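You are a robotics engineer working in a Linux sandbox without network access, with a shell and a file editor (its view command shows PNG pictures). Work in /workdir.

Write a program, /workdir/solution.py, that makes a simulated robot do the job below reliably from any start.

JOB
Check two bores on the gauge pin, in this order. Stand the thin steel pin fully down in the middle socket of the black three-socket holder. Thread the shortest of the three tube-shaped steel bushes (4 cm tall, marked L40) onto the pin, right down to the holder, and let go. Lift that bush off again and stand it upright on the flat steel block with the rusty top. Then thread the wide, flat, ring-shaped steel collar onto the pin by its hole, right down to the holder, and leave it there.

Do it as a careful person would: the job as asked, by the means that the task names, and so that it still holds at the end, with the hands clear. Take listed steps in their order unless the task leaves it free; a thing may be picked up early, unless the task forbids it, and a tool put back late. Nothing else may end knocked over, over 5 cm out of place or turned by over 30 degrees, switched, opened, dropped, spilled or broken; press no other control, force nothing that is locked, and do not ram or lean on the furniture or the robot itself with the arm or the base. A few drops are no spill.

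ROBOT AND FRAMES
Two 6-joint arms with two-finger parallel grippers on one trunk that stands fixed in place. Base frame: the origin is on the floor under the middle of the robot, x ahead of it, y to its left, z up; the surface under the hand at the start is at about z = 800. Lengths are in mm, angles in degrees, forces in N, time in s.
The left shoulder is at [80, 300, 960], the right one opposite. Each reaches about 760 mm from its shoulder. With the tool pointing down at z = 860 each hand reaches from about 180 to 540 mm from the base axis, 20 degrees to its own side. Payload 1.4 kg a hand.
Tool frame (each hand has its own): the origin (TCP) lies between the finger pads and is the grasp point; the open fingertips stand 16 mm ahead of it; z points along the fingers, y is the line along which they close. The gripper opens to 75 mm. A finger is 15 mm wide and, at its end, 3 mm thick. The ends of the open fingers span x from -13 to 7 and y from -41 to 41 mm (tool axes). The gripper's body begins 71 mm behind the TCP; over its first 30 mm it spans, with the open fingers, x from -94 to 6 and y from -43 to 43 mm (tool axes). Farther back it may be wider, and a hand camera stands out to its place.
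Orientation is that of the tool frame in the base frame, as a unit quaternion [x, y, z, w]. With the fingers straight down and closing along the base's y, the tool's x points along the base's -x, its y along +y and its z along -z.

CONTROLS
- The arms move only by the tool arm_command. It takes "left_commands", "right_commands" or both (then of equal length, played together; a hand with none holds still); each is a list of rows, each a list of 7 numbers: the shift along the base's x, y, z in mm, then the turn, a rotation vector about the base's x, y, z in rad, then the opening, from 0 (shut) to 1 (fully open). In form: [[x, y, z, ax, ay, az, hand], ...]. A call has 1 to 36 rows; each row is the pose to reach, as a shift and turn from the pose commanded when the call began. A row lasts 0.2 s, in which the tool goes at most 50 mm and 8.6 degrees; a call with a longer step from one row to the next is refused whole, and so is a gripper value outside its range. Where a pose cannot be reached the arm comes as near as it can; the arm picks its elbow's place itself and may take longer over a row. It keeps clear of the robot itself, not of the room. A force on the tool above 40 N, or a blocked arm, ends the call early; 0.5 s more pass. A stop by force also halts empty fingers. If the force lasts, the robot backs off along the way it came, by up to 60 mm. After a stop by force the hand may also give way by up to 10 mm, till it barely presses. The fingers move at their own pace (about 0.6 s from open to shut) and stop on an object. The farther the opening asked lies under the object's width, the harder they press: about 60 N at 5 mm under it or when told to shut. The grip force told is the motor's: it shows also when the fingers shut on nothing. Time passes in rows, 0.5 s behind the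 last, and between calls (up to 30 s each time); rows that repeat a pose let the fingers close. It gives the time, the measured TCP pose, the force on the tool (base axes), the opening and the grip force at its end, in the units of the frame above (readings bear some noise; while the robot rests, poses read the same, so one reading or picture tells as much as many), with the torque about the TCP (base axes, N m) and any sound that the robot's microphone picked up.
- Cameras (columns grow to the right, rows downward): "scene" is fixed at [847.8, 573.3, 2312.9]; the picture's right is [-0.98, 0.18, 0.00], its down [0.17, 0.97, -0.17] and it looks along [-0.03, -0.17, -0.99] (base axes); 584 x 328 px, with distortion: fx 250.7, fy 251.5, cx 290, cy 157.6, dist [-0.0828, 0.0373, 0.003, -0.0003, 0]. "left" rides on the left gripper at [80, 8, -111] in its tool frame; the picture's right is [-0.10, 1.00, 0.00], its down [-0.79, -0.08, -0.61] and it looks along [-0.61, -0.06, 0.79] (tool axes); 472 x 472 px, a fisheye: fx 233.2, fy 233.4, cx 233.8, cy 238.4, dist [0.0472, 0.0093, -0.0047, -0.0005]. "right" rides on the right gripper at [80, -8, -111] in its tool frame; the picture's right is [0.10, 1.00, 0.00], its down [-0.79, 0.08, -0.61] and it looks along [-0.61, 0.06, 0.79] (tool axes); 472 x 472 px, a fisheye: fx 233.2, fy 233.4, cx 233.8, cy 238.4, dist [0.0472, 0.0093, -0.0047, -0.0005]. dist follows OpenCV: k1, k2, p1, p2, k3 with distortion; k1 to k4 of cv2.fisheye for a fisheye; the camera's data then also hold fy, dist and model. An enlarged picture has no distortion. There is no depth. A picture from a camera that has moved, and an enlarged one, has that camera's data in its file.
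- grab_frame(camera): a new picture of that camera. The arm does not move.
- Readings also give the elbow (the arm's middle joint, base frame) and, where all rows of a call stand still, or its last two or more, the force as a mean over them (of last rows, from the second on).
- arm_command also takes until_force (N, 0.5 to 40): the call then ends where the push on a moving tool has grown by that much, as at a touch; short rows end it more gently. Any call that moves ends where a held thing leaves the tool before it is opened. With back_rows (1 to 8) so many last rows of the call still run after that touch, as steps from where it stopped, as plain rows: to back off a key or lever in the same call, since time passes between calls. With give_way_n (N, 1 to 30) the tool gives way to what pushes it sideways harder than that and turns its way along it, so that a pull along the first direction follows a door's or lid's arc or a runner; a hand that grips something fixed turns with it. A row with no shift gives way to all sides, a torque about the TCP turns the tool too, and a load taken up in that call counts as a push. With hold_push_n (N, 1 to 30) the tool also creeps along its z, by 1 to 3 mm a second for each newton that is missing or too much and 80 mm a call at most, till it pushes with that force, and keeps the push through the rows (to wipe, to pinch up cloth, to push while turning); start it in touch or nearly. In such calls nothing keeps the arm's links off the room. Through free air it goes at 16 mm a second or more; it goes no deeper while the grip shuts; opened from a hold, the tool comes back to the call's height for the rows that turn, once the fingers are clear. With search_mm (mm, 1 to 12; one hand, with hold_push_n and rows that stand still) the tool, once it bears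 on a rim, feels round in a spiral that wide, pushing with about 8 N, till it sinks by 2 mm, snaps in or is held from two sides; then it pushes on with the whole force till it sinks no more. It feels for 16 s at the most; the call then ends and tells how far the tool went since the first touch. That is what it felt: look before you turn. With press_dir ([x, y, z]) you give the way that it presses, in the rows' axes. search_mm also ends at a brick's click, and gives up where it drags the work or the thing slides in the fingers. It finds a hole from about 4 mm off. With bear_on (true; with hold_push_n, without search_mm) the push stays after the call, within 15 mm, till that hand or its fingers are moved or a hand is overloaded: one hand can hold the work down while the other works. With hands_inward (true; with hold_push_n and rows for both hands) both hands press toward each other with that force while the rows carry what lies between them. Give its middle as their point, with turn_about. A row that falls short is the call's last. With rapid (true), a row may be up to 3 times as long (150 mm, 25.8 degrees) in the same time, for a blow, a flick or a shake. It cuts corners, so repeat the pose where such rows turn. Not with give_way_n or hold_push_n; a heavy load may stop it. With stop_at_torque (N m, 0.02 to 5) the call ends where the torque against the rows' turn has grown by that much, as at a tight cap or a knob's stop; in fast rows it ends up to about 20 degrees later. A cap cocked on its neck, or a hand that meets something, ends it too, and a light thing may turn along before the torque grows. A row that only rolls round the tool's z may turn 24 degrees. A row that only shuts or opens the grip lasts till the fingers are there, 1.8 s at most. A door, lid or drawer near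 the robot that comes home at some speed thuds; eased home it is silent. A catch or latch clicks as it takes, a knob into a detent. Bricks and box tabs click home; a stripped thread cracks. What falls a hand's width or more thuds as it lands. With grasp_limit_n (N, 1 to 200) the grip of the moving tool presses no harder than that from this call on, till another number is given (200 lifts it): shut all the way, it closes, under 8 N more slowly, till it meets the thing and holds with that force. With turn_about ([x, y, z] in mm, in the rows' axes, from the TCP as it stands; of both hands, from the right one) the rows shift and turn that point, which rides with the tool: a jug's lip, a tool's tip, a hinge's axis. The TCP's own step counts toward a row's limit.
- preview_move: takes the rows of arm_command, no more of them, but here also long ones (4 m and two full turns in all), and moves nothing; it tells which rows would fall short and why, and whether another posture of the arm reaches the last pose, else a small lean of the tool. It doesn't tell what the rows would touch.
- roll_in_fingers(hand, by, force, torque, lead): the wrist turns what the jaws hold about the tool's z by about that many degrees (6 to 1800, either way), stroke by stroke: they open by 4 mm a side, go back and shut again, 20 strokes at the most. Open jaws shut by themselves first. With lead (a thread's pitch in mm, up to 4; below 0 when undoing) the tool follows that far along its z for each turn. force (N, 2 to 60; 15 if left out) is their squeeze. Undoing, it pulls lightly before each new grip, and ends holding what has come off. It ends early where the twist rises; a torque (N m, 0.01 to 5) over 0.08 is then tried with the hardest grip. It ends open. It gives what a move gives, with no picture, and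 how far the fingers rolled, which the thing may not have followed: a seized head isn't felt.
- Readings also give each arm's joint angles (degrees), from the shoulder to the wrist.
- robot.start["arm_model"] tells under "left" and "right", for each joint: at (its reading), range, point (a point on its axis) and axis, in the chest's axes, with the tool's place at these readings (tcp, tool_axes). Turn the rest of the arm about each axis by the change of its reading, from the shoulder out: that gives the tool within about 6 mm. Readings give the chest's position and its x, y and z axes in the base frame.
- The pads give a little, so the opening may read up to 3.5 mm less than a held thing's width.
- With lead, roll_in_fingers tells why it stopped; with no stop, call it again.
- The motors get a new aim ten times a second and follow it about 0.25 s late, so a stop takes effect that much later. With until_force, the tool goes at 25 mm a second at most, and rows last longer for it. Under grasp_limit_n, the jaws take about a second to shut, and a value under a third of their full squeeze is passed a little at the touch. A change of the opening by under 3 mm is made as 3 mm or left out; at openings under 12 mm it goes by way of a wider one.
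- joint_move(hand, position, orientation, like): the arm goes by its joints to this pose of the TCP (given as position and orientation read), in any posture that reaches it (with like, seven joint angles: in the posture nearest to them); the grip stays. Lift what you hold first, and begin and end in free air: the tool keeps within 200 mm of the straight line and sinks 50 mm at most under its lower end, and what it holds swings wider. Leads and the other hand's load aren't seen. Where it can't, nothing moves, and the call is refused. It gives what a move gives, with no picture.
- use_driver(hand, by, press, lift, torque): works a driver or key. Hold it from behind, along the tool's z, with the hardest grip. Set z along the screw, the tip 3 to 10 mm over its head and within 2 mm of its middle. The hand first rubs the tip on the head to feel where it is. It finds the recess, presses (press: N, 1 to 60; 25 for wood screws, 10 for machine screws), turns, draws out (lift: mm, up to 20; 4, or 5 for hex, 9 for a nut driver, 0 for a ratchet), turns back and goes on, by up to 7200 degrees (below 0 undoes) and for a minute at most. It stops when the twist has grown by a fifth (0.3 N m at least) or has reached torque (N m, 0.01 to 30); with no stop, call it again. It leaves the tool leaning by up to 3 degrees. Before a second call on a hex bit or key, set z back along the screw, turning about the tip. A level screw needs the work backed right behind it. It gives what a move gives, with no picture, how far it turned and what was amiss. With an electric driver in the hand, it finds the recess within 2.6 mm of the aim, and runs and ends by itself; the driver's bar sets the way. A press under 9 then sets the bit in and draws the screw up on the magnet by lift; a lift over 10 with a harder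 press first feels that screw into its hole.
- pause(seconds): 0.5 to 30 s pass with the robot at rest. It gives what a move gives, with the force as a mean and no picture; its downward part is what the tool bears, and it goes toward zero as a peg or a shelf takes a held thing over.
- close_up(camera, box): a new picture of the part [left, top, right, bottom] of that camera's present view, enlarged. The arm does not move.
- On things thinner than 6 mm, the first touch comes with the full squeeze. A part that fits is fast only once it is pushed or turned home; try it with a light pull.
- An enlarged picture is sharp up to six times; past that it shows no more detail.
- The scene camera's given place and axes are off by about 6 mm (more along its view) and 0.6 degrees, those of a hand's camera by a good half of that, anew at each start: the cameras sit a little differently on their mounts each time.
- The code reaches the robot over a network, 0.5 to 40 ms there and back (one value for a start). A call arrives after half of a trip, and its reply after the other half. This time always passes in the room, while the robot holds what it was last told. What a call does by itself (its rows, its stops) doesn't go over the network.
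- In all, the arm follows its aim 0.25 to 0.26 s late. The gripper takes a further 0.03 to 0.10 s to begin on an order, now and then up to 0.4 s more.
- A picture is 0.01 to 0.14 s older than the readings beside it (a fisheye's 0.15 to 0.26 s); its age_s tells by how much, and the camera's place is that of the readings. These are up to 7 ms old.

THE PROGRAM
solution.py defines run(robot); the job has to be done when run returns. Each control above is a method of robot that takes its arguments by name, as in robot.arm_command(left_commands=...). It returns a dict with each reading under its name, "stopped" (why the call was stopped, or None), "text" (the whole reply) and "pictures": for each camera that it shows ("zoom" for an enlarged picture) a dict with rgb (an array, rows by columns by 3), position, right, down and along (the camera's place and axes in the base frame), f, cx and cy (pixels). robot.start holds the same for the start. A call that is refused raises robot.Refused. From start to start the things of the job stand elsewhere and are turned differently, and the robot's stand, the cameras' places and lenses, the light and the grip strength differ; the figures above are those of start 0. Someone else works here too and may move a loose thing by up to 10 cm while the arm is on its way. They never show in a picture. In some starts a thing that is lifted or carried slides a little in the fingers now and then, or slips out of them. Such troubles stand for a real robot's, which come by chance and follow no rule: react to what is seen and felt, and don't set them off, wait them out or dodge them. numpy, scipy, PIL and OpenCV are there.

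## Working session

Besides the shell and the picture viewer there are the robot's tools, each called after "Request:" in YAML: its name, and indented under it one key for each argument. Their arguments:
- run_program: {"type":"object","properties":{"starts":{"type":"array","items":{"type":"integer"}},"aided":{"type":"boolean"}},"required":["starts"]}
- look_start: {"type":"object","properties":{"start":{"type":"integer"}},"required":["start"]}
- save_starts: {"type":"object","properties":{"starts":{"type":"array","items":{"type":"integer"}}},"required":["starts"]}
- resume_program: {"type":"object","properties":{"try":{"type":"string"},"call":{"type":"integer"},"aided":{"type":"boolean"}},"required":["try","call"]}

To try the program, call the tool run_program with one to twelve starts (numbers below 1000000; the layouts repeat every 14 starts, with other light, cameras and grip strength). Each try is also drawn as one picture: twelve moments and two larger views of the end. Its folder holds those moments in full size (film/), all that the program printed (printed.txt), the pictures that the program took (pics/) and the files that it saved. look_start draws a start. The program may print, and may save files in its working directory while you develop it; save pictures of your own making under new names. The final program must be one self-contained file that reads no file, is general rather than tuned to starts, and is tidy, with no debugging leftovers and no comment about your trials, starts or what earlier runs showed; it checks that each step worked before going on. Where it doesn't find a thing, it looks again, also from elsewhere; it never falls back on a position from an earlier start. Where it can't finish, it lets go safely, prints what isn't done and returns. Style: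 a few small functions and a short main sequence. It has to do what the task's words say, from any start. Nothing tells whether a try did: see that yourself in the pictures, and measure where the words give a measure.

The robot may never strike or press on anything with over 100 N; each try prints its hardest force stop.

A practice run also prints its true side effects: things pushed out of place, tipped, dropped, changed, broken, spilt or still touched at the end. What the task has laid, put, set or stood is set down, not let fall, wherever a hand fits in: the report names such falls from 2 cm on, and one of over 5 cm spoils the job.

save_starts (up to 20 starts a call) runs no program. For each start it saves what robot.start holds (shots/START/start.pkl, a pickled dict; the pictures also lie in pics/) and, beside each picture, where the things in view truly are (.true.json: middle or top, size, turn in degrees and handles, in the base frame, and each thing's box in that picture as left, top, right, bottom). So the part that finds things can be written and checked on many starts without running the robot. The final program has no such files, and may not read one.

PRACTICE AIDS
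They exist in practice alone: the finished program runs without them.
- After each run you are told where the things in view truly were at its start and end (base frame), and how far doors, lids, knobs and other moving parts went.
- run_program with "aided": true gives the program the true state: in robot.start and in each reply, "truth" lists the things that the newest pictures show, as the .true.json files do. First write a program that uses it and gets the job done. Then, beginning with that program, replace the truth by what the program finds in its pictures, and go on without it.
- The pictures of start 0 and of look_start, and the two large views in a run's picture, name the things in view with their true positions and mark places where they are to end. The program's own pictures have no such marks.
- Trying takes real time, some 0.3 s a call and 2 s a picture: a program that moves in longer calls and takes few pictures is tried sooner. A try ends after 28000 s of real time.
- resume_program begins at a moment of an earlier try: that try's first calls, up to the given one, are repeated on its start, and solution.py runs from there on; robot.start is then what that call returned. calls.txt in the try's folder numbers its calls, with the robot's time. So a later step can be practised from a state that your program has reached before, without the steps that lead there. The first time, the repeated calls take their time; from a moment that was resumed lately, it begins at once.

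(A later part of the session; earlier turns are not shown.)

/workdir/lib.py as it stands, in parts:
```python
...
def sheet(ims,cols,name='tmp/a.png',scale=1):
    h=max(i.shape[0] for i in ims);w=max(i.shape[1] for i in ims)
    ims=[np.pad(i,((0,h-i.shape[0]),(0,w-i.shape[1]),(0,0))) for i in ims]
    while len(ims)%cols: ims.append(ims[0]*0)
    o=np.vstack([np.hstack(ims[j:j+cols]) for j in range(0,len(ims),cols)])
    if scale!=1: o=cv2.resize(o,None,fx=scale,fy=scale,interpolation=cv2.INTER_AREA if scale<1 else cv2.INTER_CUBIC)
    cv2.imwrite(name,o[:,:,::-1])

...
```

Request:
run_program:
  starts: [52,53,54,55,57,58,62,65]

```text
start 52: the program ran to its end; ended at 398 s after 354 calls; force stops 1, the hardest at 40 N; side effects: bush tipped; picture: runs/025_start52/film.png
truly, at the start (base frame, mm): gauge pin middle [487.0, 126.0, 830.0], turned 157.0 degrees; middle pin socket top [379.0, 20.0, 806.0], turned -90.0 degrees; steel bush middle [439.0, -8.0, 820.0], turned -91.0 degrees; front middle pallet nest top [1473.0, 865.0, 820.0], turned -90.0 degrees; flat steel block middle [542.0, -79.0, 817.0], turned -135.0 degrees; steel collar middle [402.0, -191.0, 811.0], turned 159.0 degrees; steel bush middle [564.0, -285.0, 830.0], turned -84.0 degrees; flanged stub middle [564.0, 190.0, 822.0], turned -90.0 degrees; steel bush middle [599.0, -205.0, 825.0], turned -92.0 degrees; field meter middle [599.0, -415.0, 821.0], turned -90.0 degrees; pin holder middle [379.0, 20.0, 815.0], turned -90.0 degrees; wire brush middle [689.0, -300.0, 820.0], turned -88.0 degrees; grease tin middle [689.0, -105.0, 817.0], turned -90.0 degrees; tare key middle [652.0, 8.0, 850.0], slid to -0.0 (shut 0.0, open 2.0); demagnetiser switch middle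 [789.0, -344.0, 836.0], turned to -22.0 degrees (shut -22.0, open 22.0); height gauge middle [590.0, -670.0, 1047.0], turned -90.0 degrees
truly, at the end (base frame, mm): gauge pin middle [356.0, -12.0, 836.0], turned 139.0 degrees; middle pin socket top [356.0, -12.0, 806.0], turned -85.0 degrees; steel bush middle [470.0, -76.0, 820.0], turned 162.0 degrees; front middle pallet nest top [1473.0, 865.0, 820.0], turned -90.0 degrees; flat steel block middle [542.0, -79.0, 817.0], turned -135.0 degrees; steel collar middle [402.0, -191.0, 811.0], turned 159.0 degrees; steel bush middle [564.0, -285.0, 830.0], turned -84.0 degrees; pin holder middle [356.0, -12.0, 815.0], turned -85.0 degrees; field meter middle [599.0, -415.0, 821.0], turned -90.0 degrees; steel bush middle [599.0, -205.0, 825.0], turned -92.0 degrees; flanged stub middle [564.0, 190.0, 822.0], turned -90.0 degrees
truly, parts that move: tare key slides from 0 (shut) to 2 (open) mm: -0 at the start, -0 to -0 on the way, -0 at the end; demagnetiser switch turns from -22 (shut) to 22 (open) degrees: -22 at the start, -22 to -22 on the way, -22 at the end; gauge probe slides from 0 (shut) to 105 (open) mm: 0 at the start, 0 to 0 on the way, 0 at the end; field meter on key slides from 0 (shut) to 2 (open) mm: -0 at the start, -0 to -0 on the way, -0 at the end
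Trouble: the right arm was stopped: stopped in row 4 (right hand): the held thing left the tool; the commanded pose is now the measured one
Trouble: lost sight of the block
Trouble: lost sight of the block
Trouble: lost sight of the block
Trouble: lost sight of the block
Trouble: lost sight of the block
Trouble: lost sight of the block
Trouble: the block is not where it seemed to be
Trouble: the right arm was stopped: stopped in row 6 (right hand): the force on the tool passed its limit at 40 N (the readings are from after the stop); the commanded pose is now the measured one
Not done: stand that bush on the block; thread the collar onto the pin
868 354

start 53: the program ran to its end; ended at 262 s after 233 calls; force stops 0; side effects: none; picture: runs/025_start53/film.png
truly, at the start (base frame, mm): gauge pin middle [448.0, 149.0, 830.0], turned -108.0 degrees; middle pin socket top [430.0, -34.0, 806.0], turned -90.0 degrees; steel bush middle [489.0, -189.0, 820.0], turned -4.0 degrees; front middle pallet nest top [1473.0, 865.0, 820.0], turned -90.0 degrees; flat steel block middle [543.0, -38.0, 817.0], turned 44.0 degrees; steel collar middle [376.0, -192.0, 811.0], turned -73.0 degrees; steel bush middle [615.0, -339.0, 830.0], turned -84.0 degrees; steel bush middle [650.0, -259.0, 825.0], turned -92.0 degrees; flanged stub middle [615.0, 136.0, 822.0], turned -90.0 degrees; pin holder middle [430.0, -34.0, 815.0], turned -90.0 degrees; field meter middle [650.0, -469.0, 821.0], turned -90.0 degrees; wire brush middle [740.0, -354.0, 820.0], turned -88.0 degrees; grease tin middle [740.0, -159.0, 817.0], turned -90.0 degrees; demagnetiser switch middle [789.0, -344.0, 836.0], turned to -22.0 degrees (shut -22.0, open 22.0); tare key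 middle [703.0, -46.0, 850.0], slid to -0.0 (shut 0.0, open 2.0); height gauge middle [590.0, -670.0, 1047.0], turned -90.0 degrees
truly, at the end (base frame, mm): gauge pin middle [416.0, -25.0, 836.0], turned -133.0 degrees; middle pin socket top [416.0, -25.0, 806.0], turned -90.0 degrees; steel bush middle [540.0, -36.0, 855.0], turned 10.0 degrees; front middle pallet nest top [1473.0, 865.0, 820.0], turned -90.0 degrees; flat steel block middle [543.0, -38.0, 817.0], turned 44.0 degrees; steel collar middle [415.0, -24.0, 841.0], turned -25.0 degrees; steel bush middle [615.0, -339.0, 830.0], turned -84.0 degrees; height gauge middle [590.0, -670.0, 1047.0], turned -90.0 degrees; field meter middle [650.0, -469.0, 821.0], turned -90.0 degrees; gauge lever middle [510.0, -724.0, 1157.0], turned to 0.0 degrees (shut 0.0, open 70.0)
truly, parts that move: demagnetiser switch turns from -22 (shut) to 22 (open) degrees: -22 at the start, -22 to -22 on the way, -22 at the end; tare key slides from 0 (shut) to 2 (open) mm: -0 at the start, -0 to -0 on the way, -0 at the end; field meter on key slides from 0 (shut) to 2 (open) mm: -0 at the start, -0 to -0 on the way, -0 at the end; gauge lever turns from 0 (shut) to 70 (open) degrees: 0 at the start, 0 to 0 on the way, 0 at the end
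Done.
597 233

start 54: the program ran to its end; ended at 270 s after 242 calls; force stops 0; side effects: none; picture: runs/025_start54/film.png
truly, at the start (base frame, mm): gauge pin middle [489.0, 211.0, 830.0], turned 60.0 degrees; middle pin socket top [426.0, 70.0, 806.0], turned -90.0 degrees; steel bush middle [522.0, -75.0, 820.0], turned 162.0 degrees; front middle pallet nest top [1523.0, 915.0, 820.0], turned -90.0 degrees; flat steel block middle [528.0, 111.0, 817.0], turned -104.0 degrees; steel collar middle [404.0, -151.0, 811.0], turned -111.0 degrees; steel bush middle [611.0, -235.0, 830.0], turned -84.0 degrees; flanged stub middle [611.0, 240.0, 822.0], turned -90.0 degrees; pin holder middle [426.0, 70.0, 815.0], turned -90.0 degrees; field meter middle [646.0, -365.0, 821.0], turned -90.0 degrees; steel bush middle [646.0, -155.0, 825.0], turned -92.0 degrees; wire brush middle [736.0, -250.0, 820.0], turned -88.0 degrees; tare key middle [699.0, 58.0, 850.0], slid to -0.0 (shut 0.0, open 2.0); height gauge middle [640.0, -620.0, 1047.0], turned -90.0 degrees; grease tin middle [736.0, -55.0, 817.0], turned -90.0 degrees; gauge probe middle [615.0, -620.0, 1055.0], slid to 0.0 (shut 0.0, open 105.0)
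truly, at the end (base frame, mm): gauge pin middle [413.0, 78.0, 836.0], turned 48.0 degrees; middle pin socket top [413.0, 78.0, 806.0], turned -88.0 degrees; steel bush middle [529.0, 111.0, 855.0], turned -166.0 degrees; front middle pallet nest top [1523.0, 915.0, 820.0], turned -90.0 degrees; flat steel block middle [528.0, 111.0, 817.0], turned -104.0 degrees; steel collar middle [414.0, 78.0, 841.0], turned -58.0 degrees; pin holder middle [413.0, 78.0, 815.0], turned -88.0 degrees; steel bush middle [611.0, -235.0, 830.0], turned -84.0 degrees; flanged stub middle [611.0, 240.0, 822.0], turned -90.0 degrees; field meter middle [646.0, -365.0, 821.0], turned -90.0 degrees
truly, parts that move: tare key slides from 0 (shut) to 2 (open) mm: -0 at the start, -0 to -0 on the way, -0 at the end; gauge probe slides from 0 (shut) to 105 (open) mm: 0 at the start, 0 to 0 on the way, 0 at the end; demagnetiser switch turns from -22 (shut) to 22 (open) degrees: -22 at the start, -22 to -22 on the way, -22 at the end; field meter on key slides from 0 (shut) to 2 (open) mm: -0 at the start, -0 to -0 on the way, -0 at the end
Done.
631 242

start 55: the program ran to its end; ended at 269 s after 230 calls; force stops 0; side effects: none; picture: runs/025_start55/film.png
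truly, at the start (base frame, mm): gauge pin middle [495.0, 127.0, 830.0], turned -130.0 degrees; middle pin socket top [430.0, 73.0, 806.0], turned -90.0 degrees; steel bush middle [497.0, -87.0, 820.0], turned -17.0 degrees; front middle pallet nest top [1473.0, 865.0, 820.0], turned -90.0 degrees; flat steel block middle [607.0, -7.0, 817.0], turned 132.0 degrees; steel collar middle [469.0, -168.0, 811.0], turned -24.0 degrees; field meter on key middle [599.0, -400.0, 841.0], slid to -0.0 (shut 0.0, open 2.0); flanged stub middle [615.0, 243.0, 822.0], turned -90.0 degrees; steel bush middle [615.0, -232.0, 830.0], turned -84.0 degrees; pin holder middle [430.0, 73.0, 815.0], turned -90.0 degrees; field meter middle [650.0, -362.0, 821.0], turned -90.0 degrees; steel bush middle [650.0, -152.0, 825.0], turned -92.0 degrees; wire brush middle [740.0, -247.0, 820.0], turned -88.0 degrees; tare key middle [703.0, 61.0, 850.0], slid to -0.0 (shut 0.0, open 2.0); demagnetiser switch middle [789.0, -344.0, 836.0], turned to -22.0 degrees (shut -22.0, open 22.0); height gauge middle [590.0, -670.0, 1047.0], turned -90.0 degrees
truly, at the end (base frame, mm): gauge pin middle [415.0, 76.0, 836.0], turned -138.0 degrees; middle pin socket top [416.0, 76.0, 806.0], turned -92.0 degrees; steel bush middle [608.0, -7.0, 855.0], turned -17.0 degrees; front middle pallet nest top [1473.0, 865.0, 820.0], turned -90.0 degrees; flat steel block middle [607.0, -7.0, 817.0], turned 132.0 degrees; steel collar middle [416.0, 75.0, 841.0], turned 36.0 degrees; field meter on key middle [599.0, -400.0, 841.0], slid to -0.0 (shut 0.0, open 2.0); pin holder middle [416.0, 76.0, 815.0], turned -92.0 degrees; steel bush middle [615.0, -232.0, 830.0], turned -84.0 degrees; gauge zero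 button middle [531.0, -652.0, 1093.0], slid to -0.0 (shut 0.0, open 4.0); field meter middle [650.0, -362.0, 821.0], turned -90.0 degrees; flanged stub middle [615.0, 243.0, 822.0], turned -90.0 degrees
truly, parts that move: field meter on key slides from 0 (shut) to 2 (open) mm: -0 at the start, -0 to -0 on the way, -0 at the end; tare key slides from 0 (shut) to 2 (open) mm: -0 at the start, -0 to -0 on the way, -0 at the end; demagnetiser switch turns from -22 (shut) to 22 (open) degrees: -22 at the start, -22 to -22 on the way, -22 at the end; gauge zero button slides from 0 (shut) to 4 (open) mm: -0 at the start, -0 to -0 on the way, -0 at the end
Done.
586 230

start 57: the program ran to its end; ended at 344 s after 286 calls; force stops 0; side effects: none; picture: runs/025_start57/film.png
truly, at the start (base frame, mm): gauge pin middle [526.0, 228.0, 830.0], turned 148.0 degrees; middle pin socket top [380.0, 128.0, 806.0], turned -90.0 degrees; steel bush middle [458.0, -21.0, 820.0], turned -90.0 degrees; front middle pallet nest top [1423.0, 865.0, 820.0], turned -90.0 degrees; flat steel block middle [545.0, 38.0, 817.0], turned 102.0 degrees; steel collar middle [430.0, -97.0, 811.0], turned -124.0 degrees; field meter on key middle [549.0, -345.0, 841.0], slid to -0.0 (shut 0.0, open 2.0); flanged stub middle [565.0, 298.0, 822.0], turned -90.0 degrees; pin holder middle [380.0, 128.0, 815.0], turned -90.0 degrees; field meter middle [600.0, -307.0, 821.0], turned -90.0 degrees; steel bush middle [565.0, -177.0, 830.0], turned -84.0 degrees; steel bush middle [600.0, -97.0, 825.0], turned -92.0 degrees; wire brush middle [690.0, -192.0, 820.0], turned -88.0 degrees; tare key middle [653.0, 116.0, 850.0], slid to -0.0 (shut 0.0, open 2.0);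 demagnetiser switch middle [739.0, -344.0, 836.0], turned to -22.0 degrees (shut -22.0, open 22.0); height gauge middle [540.0, -670.0, 1047.0], turned -90.0 degrees
truly, at the end (base frame, mm): gauge pin middle [367.0, 126.0, 836.0], turned 133.0 degrees; middle pin socket top [367.0, 126.0, 806.0], turned -92.0 degrees; steel bush middle [545.0, 39.0, 855.0], turned -95.0 degrees; front middle pallet nest top [1423.0, 865.0, 820.0], turned -90.0 degrees; flat steel block middle [545.0, 38.0, 817.0], turned 102.0 degrees; steel collar middle [365.0, 125.0, 841.0], turned -69.0 degrees; pin holder middle [367.0, 126.0, 815.0], turned -92.0 degrees; field meter on key middle [549.0, -345.0, 841.0], slid to -0.0 (shut 0.0, open 2.0); flanged stub middle [565.0, 298.0, 822.0], turned -90.0 degrees; gauge probe middle [515.0, -670.0, 1055.0], slid to 0.0 (shut 0.0, open 105.0); gauge on button middle [481.0, -688.0, 1093.0], slid to -0.0 (shut 0.0, open 4.0); field meter middle [600.0, -307.0, 821.0], turned -90.0 degrees; height gauge middle [540.0, -670.0, 1047.0], turned -90.0 degrees; steel bush middle [565.0, -177.0, 830.0], turned -84.0 degrees; gauge lever middle [460.0, -724.0, 1157.0], turned to 0.0 degrees (shut 0.0, open 70.0)
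truly, parts that move: field meter on key slides from 0 (shut) to 2 (open) mm: -0 at the start, -0 to -0 on the way, -0 at the end; tare key slides from 0 (shut) to 2 (open) mm: -0 at the start, -0 to -0 on the way, -0 at the end; demagnetiser switch turns from -22 (shut) to 22 (open) degrees: -22 at the start, -22 to -22 on the way, -22 at the end; gauge probe slides from 0 (shut) to 105 (open) mm: 0 at the start, 0 to 0 on the way, 0 at the end; gauge lever turns from 0 (shut) to 70 (open) degrees: 0 at the start, 0 to 0 on the way, 0 at the end; gauge on button slides from 0 (shut) to 4 (open) mm: -0 at the start, -0 to -0 on the way, -0 at the end
Trouble: this bush is one of the longer two
Trouble: lost sight of the bush L40
Done.
705 286

start 58: the program ran to its end; ended at 274 s after 233 calls; force stops 0; side effects: none; picture: runs/025_start58/film.png
truly, at the start (base frame, mm): gauge pin middle [447.0, 123.0, 830.0], turned -3.0 degrees; middle pin socket top [380.0, 11.0, 806.0], turned -90.0 degrees; steel bush middle [545.0, -68.0, 820.0], turned -77.0 degrees; front middle pallet nest top [1423.0, 815.0, 820.0], turned -90.0 degrees; flat steel block middle [485.0, 27.0, 817.0], turned -74.0 degrees; steel collar middle [395.0, -267.0, 811.0], turned -177.0 degrees; steel bush middle [565.0, -294.0, 830.0], turned -84.0 degrees; flanged stub middle [565.0, 181.0, 822.0], turned -90.0 degrees; steel bush middle [600.0, -214.0, 825.0], turned -92.0 degrees; field meter middle [600.0, -424.0, 821.0], turned -90.0 degrees; pin holder middle [380.0, 11.0, 815.0], turned -90.0 degrees; wire brush middle [690.0, -309.0, 820.0], turned -88.0 degrees; grease tin middle [690.0, -114.0, 817.0], turned -90.0 degrees; demagnetiser switch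 middle [739.0, -394.0, 836.0], turned to -22.0 degrees (shut -22.0, open 22.0); tare key middle [653.0, -1.0, 850.0], slid to -0.0 (shut 0.0, open 2.0); height gauge middle [540.0, -720.0, 1047.0], turned -90.0 degrees
truly, at the end (base frame, mm): gauge pin middle [374.0, 19.0, 836.0], turned -23.0 degrees; middle pin socket top [374.0, 19.0, 806.0], turned -90.0 degrees; steel bush middle [485.0, 28.0, 855.0], turned -48.0 degrees; front middle pallet nest top [1423.0, 815.0, 820.0], turned -90.0 degrees; flat steel block middle [485.0, 27.0, 817.0], turned -74.0 degrees; steel collar middle [374.0, 18.0, 841.0], turned -108.0 degrees; field meter on key middle [549.0, -462.0, 841.0], slid to -0.0 (shut 0.0, open 2.0); steel bush middle [565.0, -294.0, 830.0], turned -84.0 degrees; field meter middle [600.0, -424.0, 821.0], turned -90.0 degrees; gauge zero button middle [481.0, -702.0, 1093.0], slid to -0.0 (shut 0.0, open 4.0); steel bush middle [600.0, -214.0, 825.0], turned -92.0 degrees; flanged stub middle [565.0, 181.0, 822.0], turned -90.0 degrees; pin holder middle [374.0, 19.0, 815.0], turned -90.0 degrees; gauge probe middle [515.0, -720.0, 1055.0], slid to 0.0 (shut 0.0, open 105.0)
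truly, parts that move: demagnetiser switch turns from -22 (shut) to 22 (open) degrees: -22 at the start, -22 to -22 on the way, -22 at the end; tare key slides from 0 (shut) to 2 (open) mm: -0 at the start, -0 to -0 on the way, -0 at the end; field meter on key slides from 0 (shut) to 2 (open) mm: -0 at the start, -0 to -0 on the way, -0 at the end; gauge zero button slides from 0 (shut) to 4 (open) mm: -0 at the start, -0 to -0 on the way, -0 at the end; gauge probe slides from 0 (shut) to 105 (open) mm: 0 at the start, 0 to 0 on the way, 0 at the end
Done.
623 233

start 62: the program ran to its end; ended at 316 s after 277 calls; force stops 0; side effects: none; picture: runs/025_start62/film.png
truly, at the start (base frame, mm): gauge pin middle [555.0, 208.0, 830.0], turned -8.0 degrees; middle pin socket top [430.0, 85.0, 806.0], turned -90.0 degrees; steel bush middle [597.0, -36.0, 820.0], turned 66.0 degrees; front middle pallet nest top [1473.0, 815.0, 820.0], turned -90.0 degrees; flat steel block middle [522.0, 128.0, 817.0], turned -23.0 degrees; steel collar middle [462.0, -99.0, 811.0], turned 79.0 degrees; field meter on key middle [599.0, -388.0, 841.0], slid to -0.0 (shut 0.0, open 2.0); pin holder middle [430.0, 85.0, 815.0], turned -90.0 degrees; steel bush middle [615.0, -220.0, 830.0], turned -84.0 degrees; flanged stub middle [615.0, 255.0, 822.0], turned -90.0 degrees; field meter middle [650.0, -350.0, 821.0], turned -90.0 degrees; steel bush middle [650.0, -140.0, 825.0], turned -92.0 degrees; wire brush middle [740.0, -235.0, 820.0], turned -88.0 degrees; tare key middle [703.0, 73.0, 850.0], slid to -0.0 (shut 0.0, open 2.0); demagnetiser switch middle [789.0, -394.0, 836.0], turned to -22.0 degrees (shut -22.0, open 22.0); grease tin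 middle [740.0, -40.0, 817.0], turned -90.0 degrees
truly, at the end (base frame, mm): gauge pin middle [421.0, 90.0, 836.0], turned -27.0 degrees; middle pin socket top [421.0, 90.0, 806.0], turned -91.0 degrees; steel bush middle [525.0, 126.0, 855.0], turned 84.0 degrees; front middle pallet nest top [1473.0, 815.0, 820.0], turned -90.0 degrees; flat steel block middle [522.0, 128.0, 817.0], turned -23.0 degrees; steel collar middle [421.0, 88.0, 841.0], turned 127.0 degrees; field meter on key middle [599.0, -388.0, 841.0], slid to -0.0 (shut 0.0, open 2.0); pin holder middle [421.0, 90.0, 815.0], turned -91.0 degrees; flanged stub middle [615.0, 255.0, 822.0], turned -90.0 degrees; gauge zero button middle [531.0, -702.0, 1093.0], slid to -0.0 (shut 0.0, open 4.0); steel bush middle [615.0, -220.0, 830.0], turned -84.0 degrees; field meter middle [650.0, -350.0, 821.0], turned -90.0 degrees
truly, parts that move: field meter on key slides from 0 (shut) to 2 (open) mm: -0 at the start, -0 to -0 on the way, -0 at the end; tare key slides from 0 (shut) to 2 (open) mm: -0 at the start, -0 to -0 on the way, -0 at the end; demagnetiser switch turns from -22 (shut) to 22 (open) degrees: -22 at the start, -22 to -22 on the way, -22 at the end; gauge zero button slides from 0 (shut) to 4 (open) mm: -0 at the start, -0 to -0 on the way, -0 at the end
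Trouble: the right arm was stopped: stopped in row 7 (right hand): the held thing left the tool; the commanded pose is now the measured one
Done.
654 277

start 65: the program ran to its end; ended at 280 s after 244 calls; force stops 0; side effects: none; picture: runs/025_start65/film.png
truly, at the start (base frame, mm): gauge pin middle [453.0, 156.0, 830.0], turned -3.0 degrees; middle pin socket top [419.0, 70.0, 806.0], turned -90.0 degrees; steel bush middle [516.0, -88.0, 820.0], turned 50.0 degrees; front middle pallet nest top [1523.0, 915.0, 820.0], turned -90.0 degrees; flat steel block middle [569.0, 71.0, 817.0], turned 85.0 degrees; steel collar middle [429.0, -204.0, 811.0], turned -91.0 degrees; field meter on key middle [588.0, -403.0, 841.0], slid to -0.0 (shut 0.0, open 2.0); steel bush middle [604.0, -235.0, 830.0], turned -84.0 degrees; flanged stub middle [604.0, 240.0, 822.0], turned -90.0 degrees; pin holder middle [419.0, 70.0, 815.0], turned -90.0 degrees; field meter middle [639.0, -365.0, 821.0], turned -90.0 degrees; steel bush middle [639.0, -155.0, 825.0], turned -92.0 degrees; wire brush middle [729.0, -250.0, 820.0], turned -88.0 degrees; tare key middle [692.0, 58.0, 850.0], slid to -0.0 (shut 0.0, open 2.0); height gauge middle [640.0, -620.0, 1047.0], turned -90.0 degrees; grease tin middle [729.0, -55.0, 817.0], turned -90.0 degrees
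truly, at the end (base frame, mm): gauge pin middle [406.0, 79.0, 836.0], turned -55.0 degrees; middle pin socket top [407.0, 79.0, 806.0], turned -90.0 degrees; steel bush middle [572.0, 72.0, 855.0], turned 77.0 degrees; front middle pallet nest top [1523.0, 915.0, 820.0], turned -90.0 degrees; flat steel block middle [569.0, 71.0, 817.0], turned 85.0 degrees; steel collar middle [406.0, 78.0, 841.0], turned -28.0 degrees; field meter on key middle [588.0, -403.0, 841.0], slid to -0.0 (shut 0.0, open 2.0); pin holder middle [407.0, 79.0, 815.0], turned -90.0 degrees; flanged stub middle [604.0, 240.0, 822.0], turned -90.0 degrees; steel bush middle [604.0, -235.0, 830.0], turned -84.0 degrees; field meter middle [639.0, -365.0, 821.0], turned -90.0 degrees; gauge probe middle [615.0, -620.0, 1055.0], slid to 0.0 (shut 0.0, open 105.0)
truly, parts that move: field meter on key slides from 0 (shut) to 2 (open) mm: -0 at the start, -0 to -0 on the way, -0 at the end; tare key slides from 0 (shut) to 2 (open) mm: -0 at the start, -0 to -0 on the way, -0 at the end; gauge probe slides from 0 (shut) to 105 (open) mm: 0 at the start, 0 to 0 on the way, 0 at the end; demagnetiser switch turns from -22 (shut) to 22 (open) degrees: -22 at the start, -22 to -22 on the way, -22 at the end
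Done.
625 244
```

```bash
cd /workdir; cut -c1-230 runs/025_start52/notes.txt | grep -v "^\[[0-9]* [0-9]*s\] look \[" | sed -n '28,200p'
```

```text
[77 81s] sink [ -0.15   0.04 -19.05] [0.01 0.09] [ 0.6 -1.2  1. ]
[79 83s] sink [  0.3   -0.05 -21.69] [-0.19  0.27] [-0.2 -0.4  1.3]
[81 84s] sink [  0.42  -0.16 -24.02] [-0.16  0.26] [ 0.4 -0.6  2.2]
[85 88s] seat pin 0.76 d[-1.2  1.1  1.8] r[ 0.4  0.2 -0. ]
[95 96s] survey {'holder': [382.0, 31.0], 'block': [554.0, -76.0], 'bush L40': [450.0, -9.0], 'collar': [414.0, -192.0]} [[611.0, -210.0], [576.0, -293.0], [575.0, 190.0]] ['pin']
[95 96s] plan bush L40 left 2.89 pitch 20.00 [382.  31. 830.] False
[98 110s] spot bush L40 0.60 d[ 9.1 -7.   2.2] r[ 0.3  0.7 10.9]
[108 120s] grasp error [-1.42  2.44 -2.21]
[113 124s] grasp error [-0.55  2.01 -4.55]
[118 128s] grasp error [1.49 0.38 0.67]
[119 128s] lengths [0.74 0.68 0.67]
[120 129s] width 39.4
[122 132s] grip 0.79 d[ 0.5  1.  -0.2] r[ 0.1  0.  -0. ]
[125 135s] spot holder 0.83 d[-1.3 -2.7 -0.3] r[-0.1  0.2 -1.6]
[126 135s] grip 0.78 d[ 0.1 -0.  -0.1] r[-0.  -0.  -5.6]
[127 135s] lower [ 2.04  2.04 68.44] [ 0.6  -0.11] [ 4.1 -3.4 -2.1]
[129 138s] lower [-1.22 -0.38 59.84] [-0.14  0.28] [ 4.2 -3.4 -1.4]
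[131 140s] lower [-0.83 -0.77 54.28] [-0.37  0.53] [ 1.4 -2.1 -1.3]
[133 142s] lower [ 0.27 -1.18 49.63] [-0.55  0.58] [-1.1  0.7 -0.3]
[135 143s] lower [-0.1  -0.81 39.64] [-0.07  0.17] [ 0.2 -0.4 -0.7]
[137 144s] lower [-0.94 -0.06 35.01] [ 0.29 -0.16] [-1.6  0.3 -1.4]
[139 146s] lower [ 0.07 -0.01 30.99] [-0.06 -0.08] [-0.7  0.9 -0.1]
[141 147s] lower [-0.49  0.6  20.69] [-0.19  0.02] [-0.3 -0.1 -0.1]
[143 149s] lower [-0.17  0.1   8.64] [-0.09 -0.05] [ 0.5 -0.2 -0.1]
[145 150s] lower [ 0.43  0.02 -0.04] [-0.13 -0.13] [-1.1  0.4  1.2]
[149 155s] seat bush L40 0.62 d[0.1 0.1 0. ] r[ 0.2 -0.2 -0. ]
[159 163s] survey {'block': [554.0, -76.0], 'holder': [382.0, 32.0], 'collar': [414.0, -191.0]} [[611.0, -211.0], [576.0, -294.0], [575.0, 190.0]] ['pin', 'bush L40']
[159 163s] plan bush L40 right 3.87 pitch 35.00 [554. -76. 835.] False
[162 180s] spot holder 0.79 d[-6.4  0.8  2.2] r[-1.4 -2.2  3. ]
[170 189s] grasp error [ 0.57 -0.2   0.2 ]
[171 191s] width 39.5
[172 192s] rise [ 0.  -0.1  0.3]
[173 193s] rise [-0.8 -1.3  0.8]
[174 194s] rise [-6.3 -7.4  4.3]
[175 196s] rise [-3.  -3.3 17. ]
[176 197s] TROUBLE the right arm was stopped: stopped in row 4 (right hand): the held thing left the tool; the commanded pose is now the measured one
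[191 210s] fallen 0.50 1.47 0.44 [380. -20. 821.] 2.00
[191 210s] fallen 0.50 1.47 0.44 [380. -20. 821.] 2.00
[191 210s] fallen 0.52 0.74 0.46 [380.  68. 816.] 1.00
[191 210s] fallen 0.46 0.65 0.53 [382.  74. 820.] 1.00
[191 210s] fallen 0.47 nan nan [276. 409. 825.] 30.00
[191 210s] fallen 0.43 nan nan [276. 410. 813.] 35.00
[191 210s] fallen 0.41 1.00 0.41 [375.  72. 824.] 86.00
[191 210s] fallen 0.41 1.00 0.41 [375.  72. 824.] 86.00
[191 210s] fallen 0.49 1.09 0.44 [373.  72. 821.] 91.00
[191 210s] fallen 0.49 1.03 0.44 [373.  72. 821.] 90.00
[191 210s] fallen 0.40 0.87 0.51 [373. -21. 811.] 91.00
[191 210s] fallen 0.48 nan nan [277. 411. 823.] 121.00
[191 210s] fallen 0.41 0.76 0.61 [393. -19. 817.] 128.00
[191 210s] fallen 0.41 0.76 0.61 [393. -19. 817.] 128.00
[191 210s] fallen 0.43 0.67 0.86 [377.  23. 817.] 149.00
[191 210s] fallen 0.59 1.54 0.49 [382. -20. 823.] 178.00
[191 210s] fallen 0.48 0.60 0.00 [ 287. -391.  821.] 178.00
[191 210s] survey {'block': [554.0, -76.0], 'holder': [377.0, 26.0], 'collar': [414.0, -191.0]} [[611.0, -211.0], [576.0, -294.0], [575.0, 190.0]] ['pin', 'bush L40']
[191 210s] plan bush L40 right 3.78 pitch 30.00 [554. -76. 835.] False
[194 234s] spot holder 0.79 d[-1.1  0.5 -0.5] r[-0.2  0.2  0.1]
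[202 242s] grasp error [-1.95  1.56  0.83]
[207 246s] grasp error [ 2.65 -0.01  0.13]
[209 247s] grasp error [ 1.04 -0.95 -0.82]
[210 249s] width 39.5
[211 250s] rise [-0.2  0.1  0.2]
[212 251s] rise [-3.2 -3.6  0.9]
[213 252s] rise [-3.8 -3.4  9.7]
[214 254s] rise [-0.8 -1.8 20.9]
[215 255s] rise [ 0.7  0.8 29.8]
[216 256s] rise [ 0.7  0.6 36.9]
[218 257s] grip 0.83 d[ 1.1 -1.1 -0. ] r[-0.1 -0.1  0.6]
[221 261s] spot block 0.67 d[ 13.6   1.2 -11.3] r[-11.3   4.1  -1. ]
[222 261s] grip 0.85 d[-0.2 -0.1  0. ] r[ 0.5  1.4 -6.6]
[223 261s] lower [-24.34 -22.29  80.57] [ -4.39 -10.98] [-6.6 -3.  -3.9]
[225 265s] lower [-2.1  -5.69 78.58] [-2.79 -5.08] [-7.1 -3.5 -2.3]
[227 266s] lower [ 2.97  0.19 76.85] [-1.1  -3.47] [-0.2 -0.7 -1.5]
[229 268s] lower [ 0.36 -0.59 64.04] [ 1.91 -2.22] [ 1.7  0.3 -2.1]
[231 269s] lower [ 5.29  7.34 41.91] [7.93 3.52] [ 7.6  4.9 -0.7]
[233 271s] lost block 0.38 d[ -4.9 -13.7  -4.6] r[-3.4  4.5 -4.3]
[233 271s] TROUBLE lost sight of the block
[238 276s] grip 0.82 d[0.  0.1 0.1] r[-0.  -0.  -0.7]
[241 278s] spot block 0.62 d[  5.8   4.9 -12.8] r[-7.1  4.7 -0.6]
[242 278s] grip 0.84 d[-0. -0.  0.] r[-0. -0. -0.]
[243 278s] lower [-11.01 -16.28  76.47] [-4.15 -5.91] [ 5.2  3.6 -2. ]
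[245 282s] lower [ 7.91  2.63 83.18] [-1.56 -1.58] [-6.5 -4.7 -4.2]
[247 284s] lost block 0.39 d[-1.4 -2.6 -2.2] r[4.2 1.1 0.2]
[247 284s] TROUBLE lost sight of the block
[252 288s] grip 0.82 d[0.  0.1 0.1] r[ 0.1 -0.2  0. ]
[255 290s] spot block 0.64 d[  0.8 -11.    2. ] r[ 3.6 -6.3 -0.3]
[256 290s] grip 0.80 d[ 0.1  0.  -0. ] r[ 0. -0.  0.]
[257 290s] lower [11.97 13.75 53.72] [9.07 3.29] [ 4.6  2.2 -1.2]
[259 294s] lost block 0.22 d[-1.4  1.3 -1.1] r[ 1.6  1.3 -0.2]
[259 294s] TROUBLE lost sight of the block
[264 298s] grip 0.81 d[0.1 0.1 0.1] r[ 0.1 -0.1  0. ]
[267 301s] spot block 0.57 d[ 13.8   7.2 -10.4] r[-7.6  2.3 -0.8]
[268 301s] grip 0.85 d[ 0. -0.  0.] r[ 0.3  0.9 -6.7]
[269 301s] lower [-19.94 -22.92  71.87] [-4.24 -9.1 ] [ 4.5  3.7 -2.4]
[271 305s] lower [ 9.62  3.32 70.1 ] [1.3  3.72] [-11.4  -7.6  -4.9]
[273 307s] lower [-3.75  8.07 59.77] [ 1.45 -2.81] [ 6.4  5.  -1.7]
[275 308s] lower [ 8.61 12.66 51.16] [4.45 0.42] [ 4.   2.8 -1.8]
[277 310s] lower [-7.09  3.78 42.49] [ 4.32 -1.23] [ 5.4  3.9 -2.4]
[279 312s] lower [ 1.61 -0.37 35.92] [-0.64 -1.08] [ 4.4  3.3 -2.7]
[281 314s] lower [ 1.43 -0.84 36.25] [-1.26 -1.24] [-3.1 -3.7 -0.9]
[283 315s] lower [-1.71 -7.85 35.73] [ 1.54 -0.49] [-4.4 -4.4  0.4]
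[285 317s] lower [ 4.25  0.85 44.16] [-0.43 -1.64] [-0.7 -2.1  2.6]
[287 319s] lower [ 5.79 -1.08 46.92] [ 1.96 -2.3 ] [-1.9 -0.5  4. ]
[289 320s] lost block 0.39 d[ 6.3 -5.7 -1.4] r[-2.1 -3.2 -0. ]
[289 320s] TROUBLE lost sight of the block
[294 325s] grip 0.81 d[-0.   0.   0.1] r[-0.1  0.   5.1]
[297 327s] spot block 0.50 d[ 3.3 -2.5 29.1] r[-5.7 -1.1 -0.2]
[298 327s] grip 0.83 d[-0. -0.  0.] r[-0.2  0.8 -6.8]
[299 327s] lower [-4.28 -0.03 19.02] [ 0.86 -7.42] [4.6 2.1 0.9]
[301 330s] lost block 0.33 d[-5.1 -3.8 -0.9] r[-3.2  3.2  0.7]
[301 330s] TROUBLE lost sight of the block
[306 335s] grip 0.83 d[-0.   0.1  0.1] r[ 0.4 -0.   5.1]
[309 338s] spot block 0.56 d[ -6.2 -31.8  -6.7] r[  3.4 -11.8   0.3]
[310 338s] grip 0.83 d[ 0.1  0.1 -0.1] r[ 0.1 -0.  -0. ]
[311 338s] lower [26.76 35.49 67.61] [17.14  6.31] [-5.1 -6.2 -3.5]
[313 344s] lost block 0.14 d[-9.8  1.8 -7.3] r[ 1.5  2.  -1.7]
[313 344s] TROUBLE lost sight of the block
[318 348s] grip 0.86 d[-0.3 -0.1  0.3] r[0.3 0.2 4.9]
[321 351s] spot block 0.25 d[-16.  -54.7  -6.1] r[-14.5   1.9   0.6]
[321 351s] TROUBLE the block is not where it seemed to be
[326 358s] grip 0.53 d[ 1.6  0.5 -1.9] r[-1.   2.1  0.1]
[333 369s] TROUBLE the right arm was stopped: stopped in row 6 (right hand): the force on the tool passed its limit at 40 N (the readings are from after the stop); the commanded pose is now the measured one
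[343 380s] grip 0.83 d[-2.1 -0.6  1.8] r[ 0.5 -2.2 -6.8]
[350 390s] aside [ 1.41  3.4  25.14] [ 0.96 -1.63] [-0.3 -1.3  5.2]
```

View /workdir/runs/025_start52/film.png

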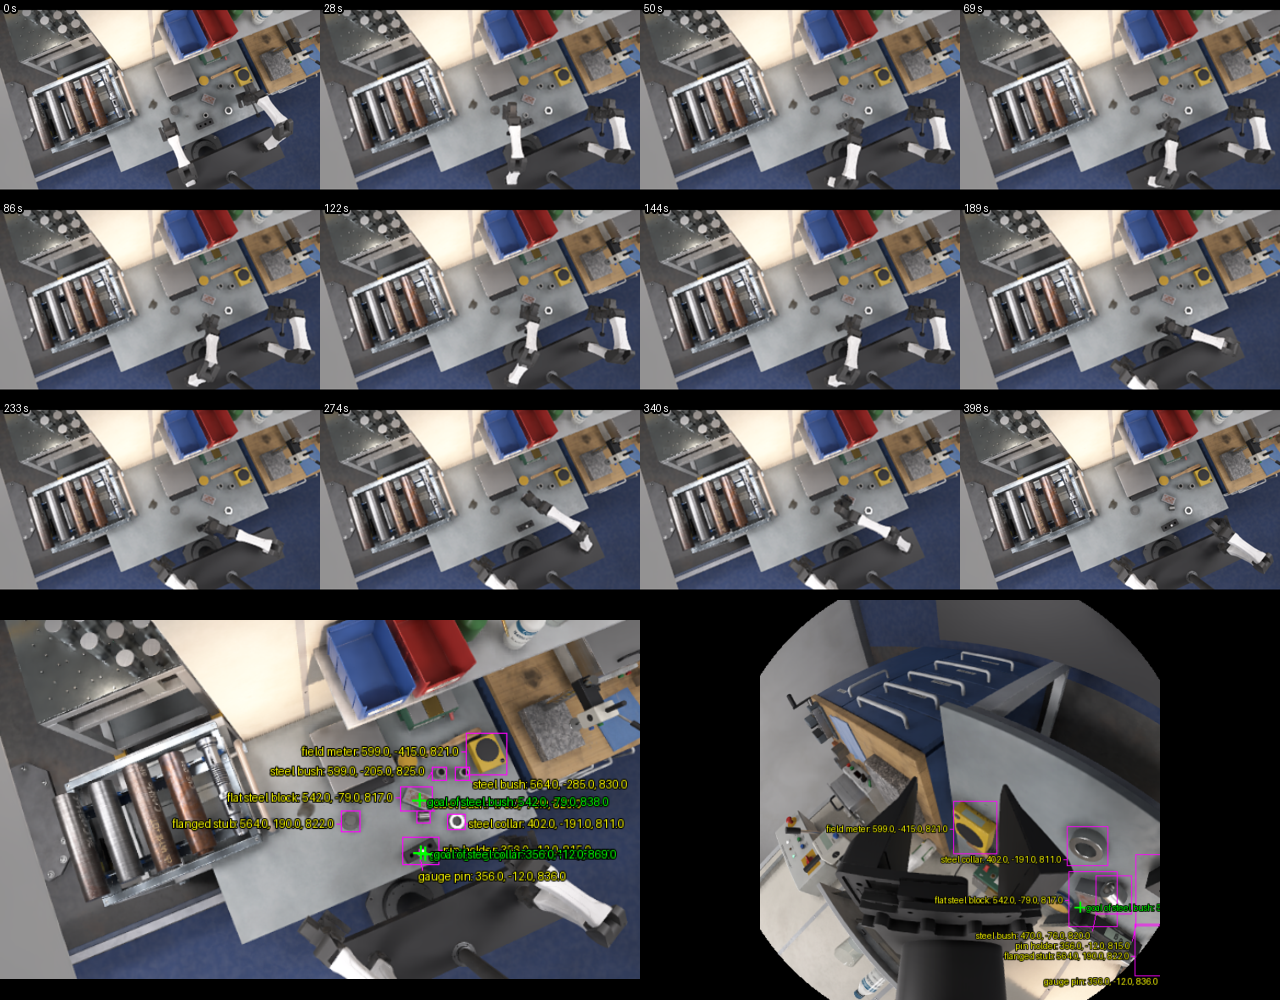

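```bash
cd /workdir; python - <<'E'
import sys; sys.path.insert(0,'.')
from lib import *
import glob
ims=[cv2.imread(f'runs/025_start52/v{n:03d}.jpg')[:,:,::-1] for n in (221,223,225,227,229,231,233,241,243,245,247,255)]
sheet(ims,4,'tmp/a.png',0.8)
E
grep -E "^\[(22[0-9]|23[0-3]|24[0-7]) " runs/025_start52/notes.txt | cut -c1-200
```

```text
[221 261s] spot block 0.67 d[ 13.6   1.2 -11.3] r[-11.3   4.1  -1. ]
[222 261s] grip 0.85 d[-0.2 -0.1  0. ] r[ 0.5  1.4 -6.6]
[223 261s] look [0.63 0.75] d[ 0.1  0.2 -0.2] r[ 0.2 -0.1 -0. ] d[-0.  -0.1 -0.1] r[-0.   0.1  0. ]
[223 261s] lower [-24.34 -22.29  80.57] [ -4.39 -10.98] [-6.6 -3.  -3.9]
[225 265s] look [0.56 0.69] d[-6.8 -2.8 -3.8] r[-0.7  1.4  0.6] d[ 0.1  0.  -0.1] r[ 0.   0.1 -1. ]
[225 265s] lower [-2.1  -5.69 78.58] [-2.79 -5.08] [-7.1 -3.5 -2.3]
[227 266s] look [0.65 0.67] d[-1.6 -2.3  2.2] r[ 1.7 -1.8 -0.2] d[ 0.1  0.  -0. ] r[-0.1 -0.1  1.7]
[227 266s] lower [ 2.97  0.19 76.85] [-1.1  -3.47] [-0.2 -0.7 -1.5]
[229 268s] look [0.51 0.66] d[ 0.9 -2.7 -0.5] r[-1.3 -1.8 -0.2] d[-0.1 -0.1  0. ] r[-0.  -0.   2.8]
[229 268s] lower [ 0.36 -0.59 64.04] [ 1.91 -2.22] [ 1.7  0.3 -2.1]
[231 269s] look [0.58 0.73] d[ 2.4 -3.5  2.7] r[ 3.3 -6.8 -0.2] d[0. 0. 0.] r[ 0.1 -0.1  2.8]
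[231 269s] lower [ 5.29  7.34 41.91] [7.93 3.52] [ 7.6  4.9 -0.7]
[233 271s] lost block 0.38 d[ -4.9 -13.7  -4.6] r[-3.4  4.5 -4.3]
[233 271s] TROUBLE lost sight of the block
[241 278s] spot block 0.62 d[  5.8   4.9 -12.8] r[-7.1  4.7 -0.6]
[242 278s] grip 0.84 d[-0. -0.  0.] r[-0. -0. -0.]
[243 278s] look [0.58 0.71] d[ 0.   0.1 -0.1] r[ 0.9 -0.9  0. ] d[ 0.  -0.  -0.1] r[-0.   0.1  0. ]
[243 278s] lower [-11.01 -16.28  76.47] [-4.15 -5.91] [ 5.2  3.6 -2. ]
[245 282s] look [0.41 0.65] d[-6.9 -1.8 -1.9] r[-0.1  0.1  0.3] d[-0.1 -0.  -0. ] r[-0.   0.1  0. ]
[245 282s] lower [ 7.91  2.63 83.18] [-1.56 -1.58] [-6.5 -4.7 -4.2]
[247 284s] lost block 0.39 d[-1.4 -2.6 -2.2] r[4.2 1.1 0.2]
[247 284s] TROUBLE lost sight of the block
```

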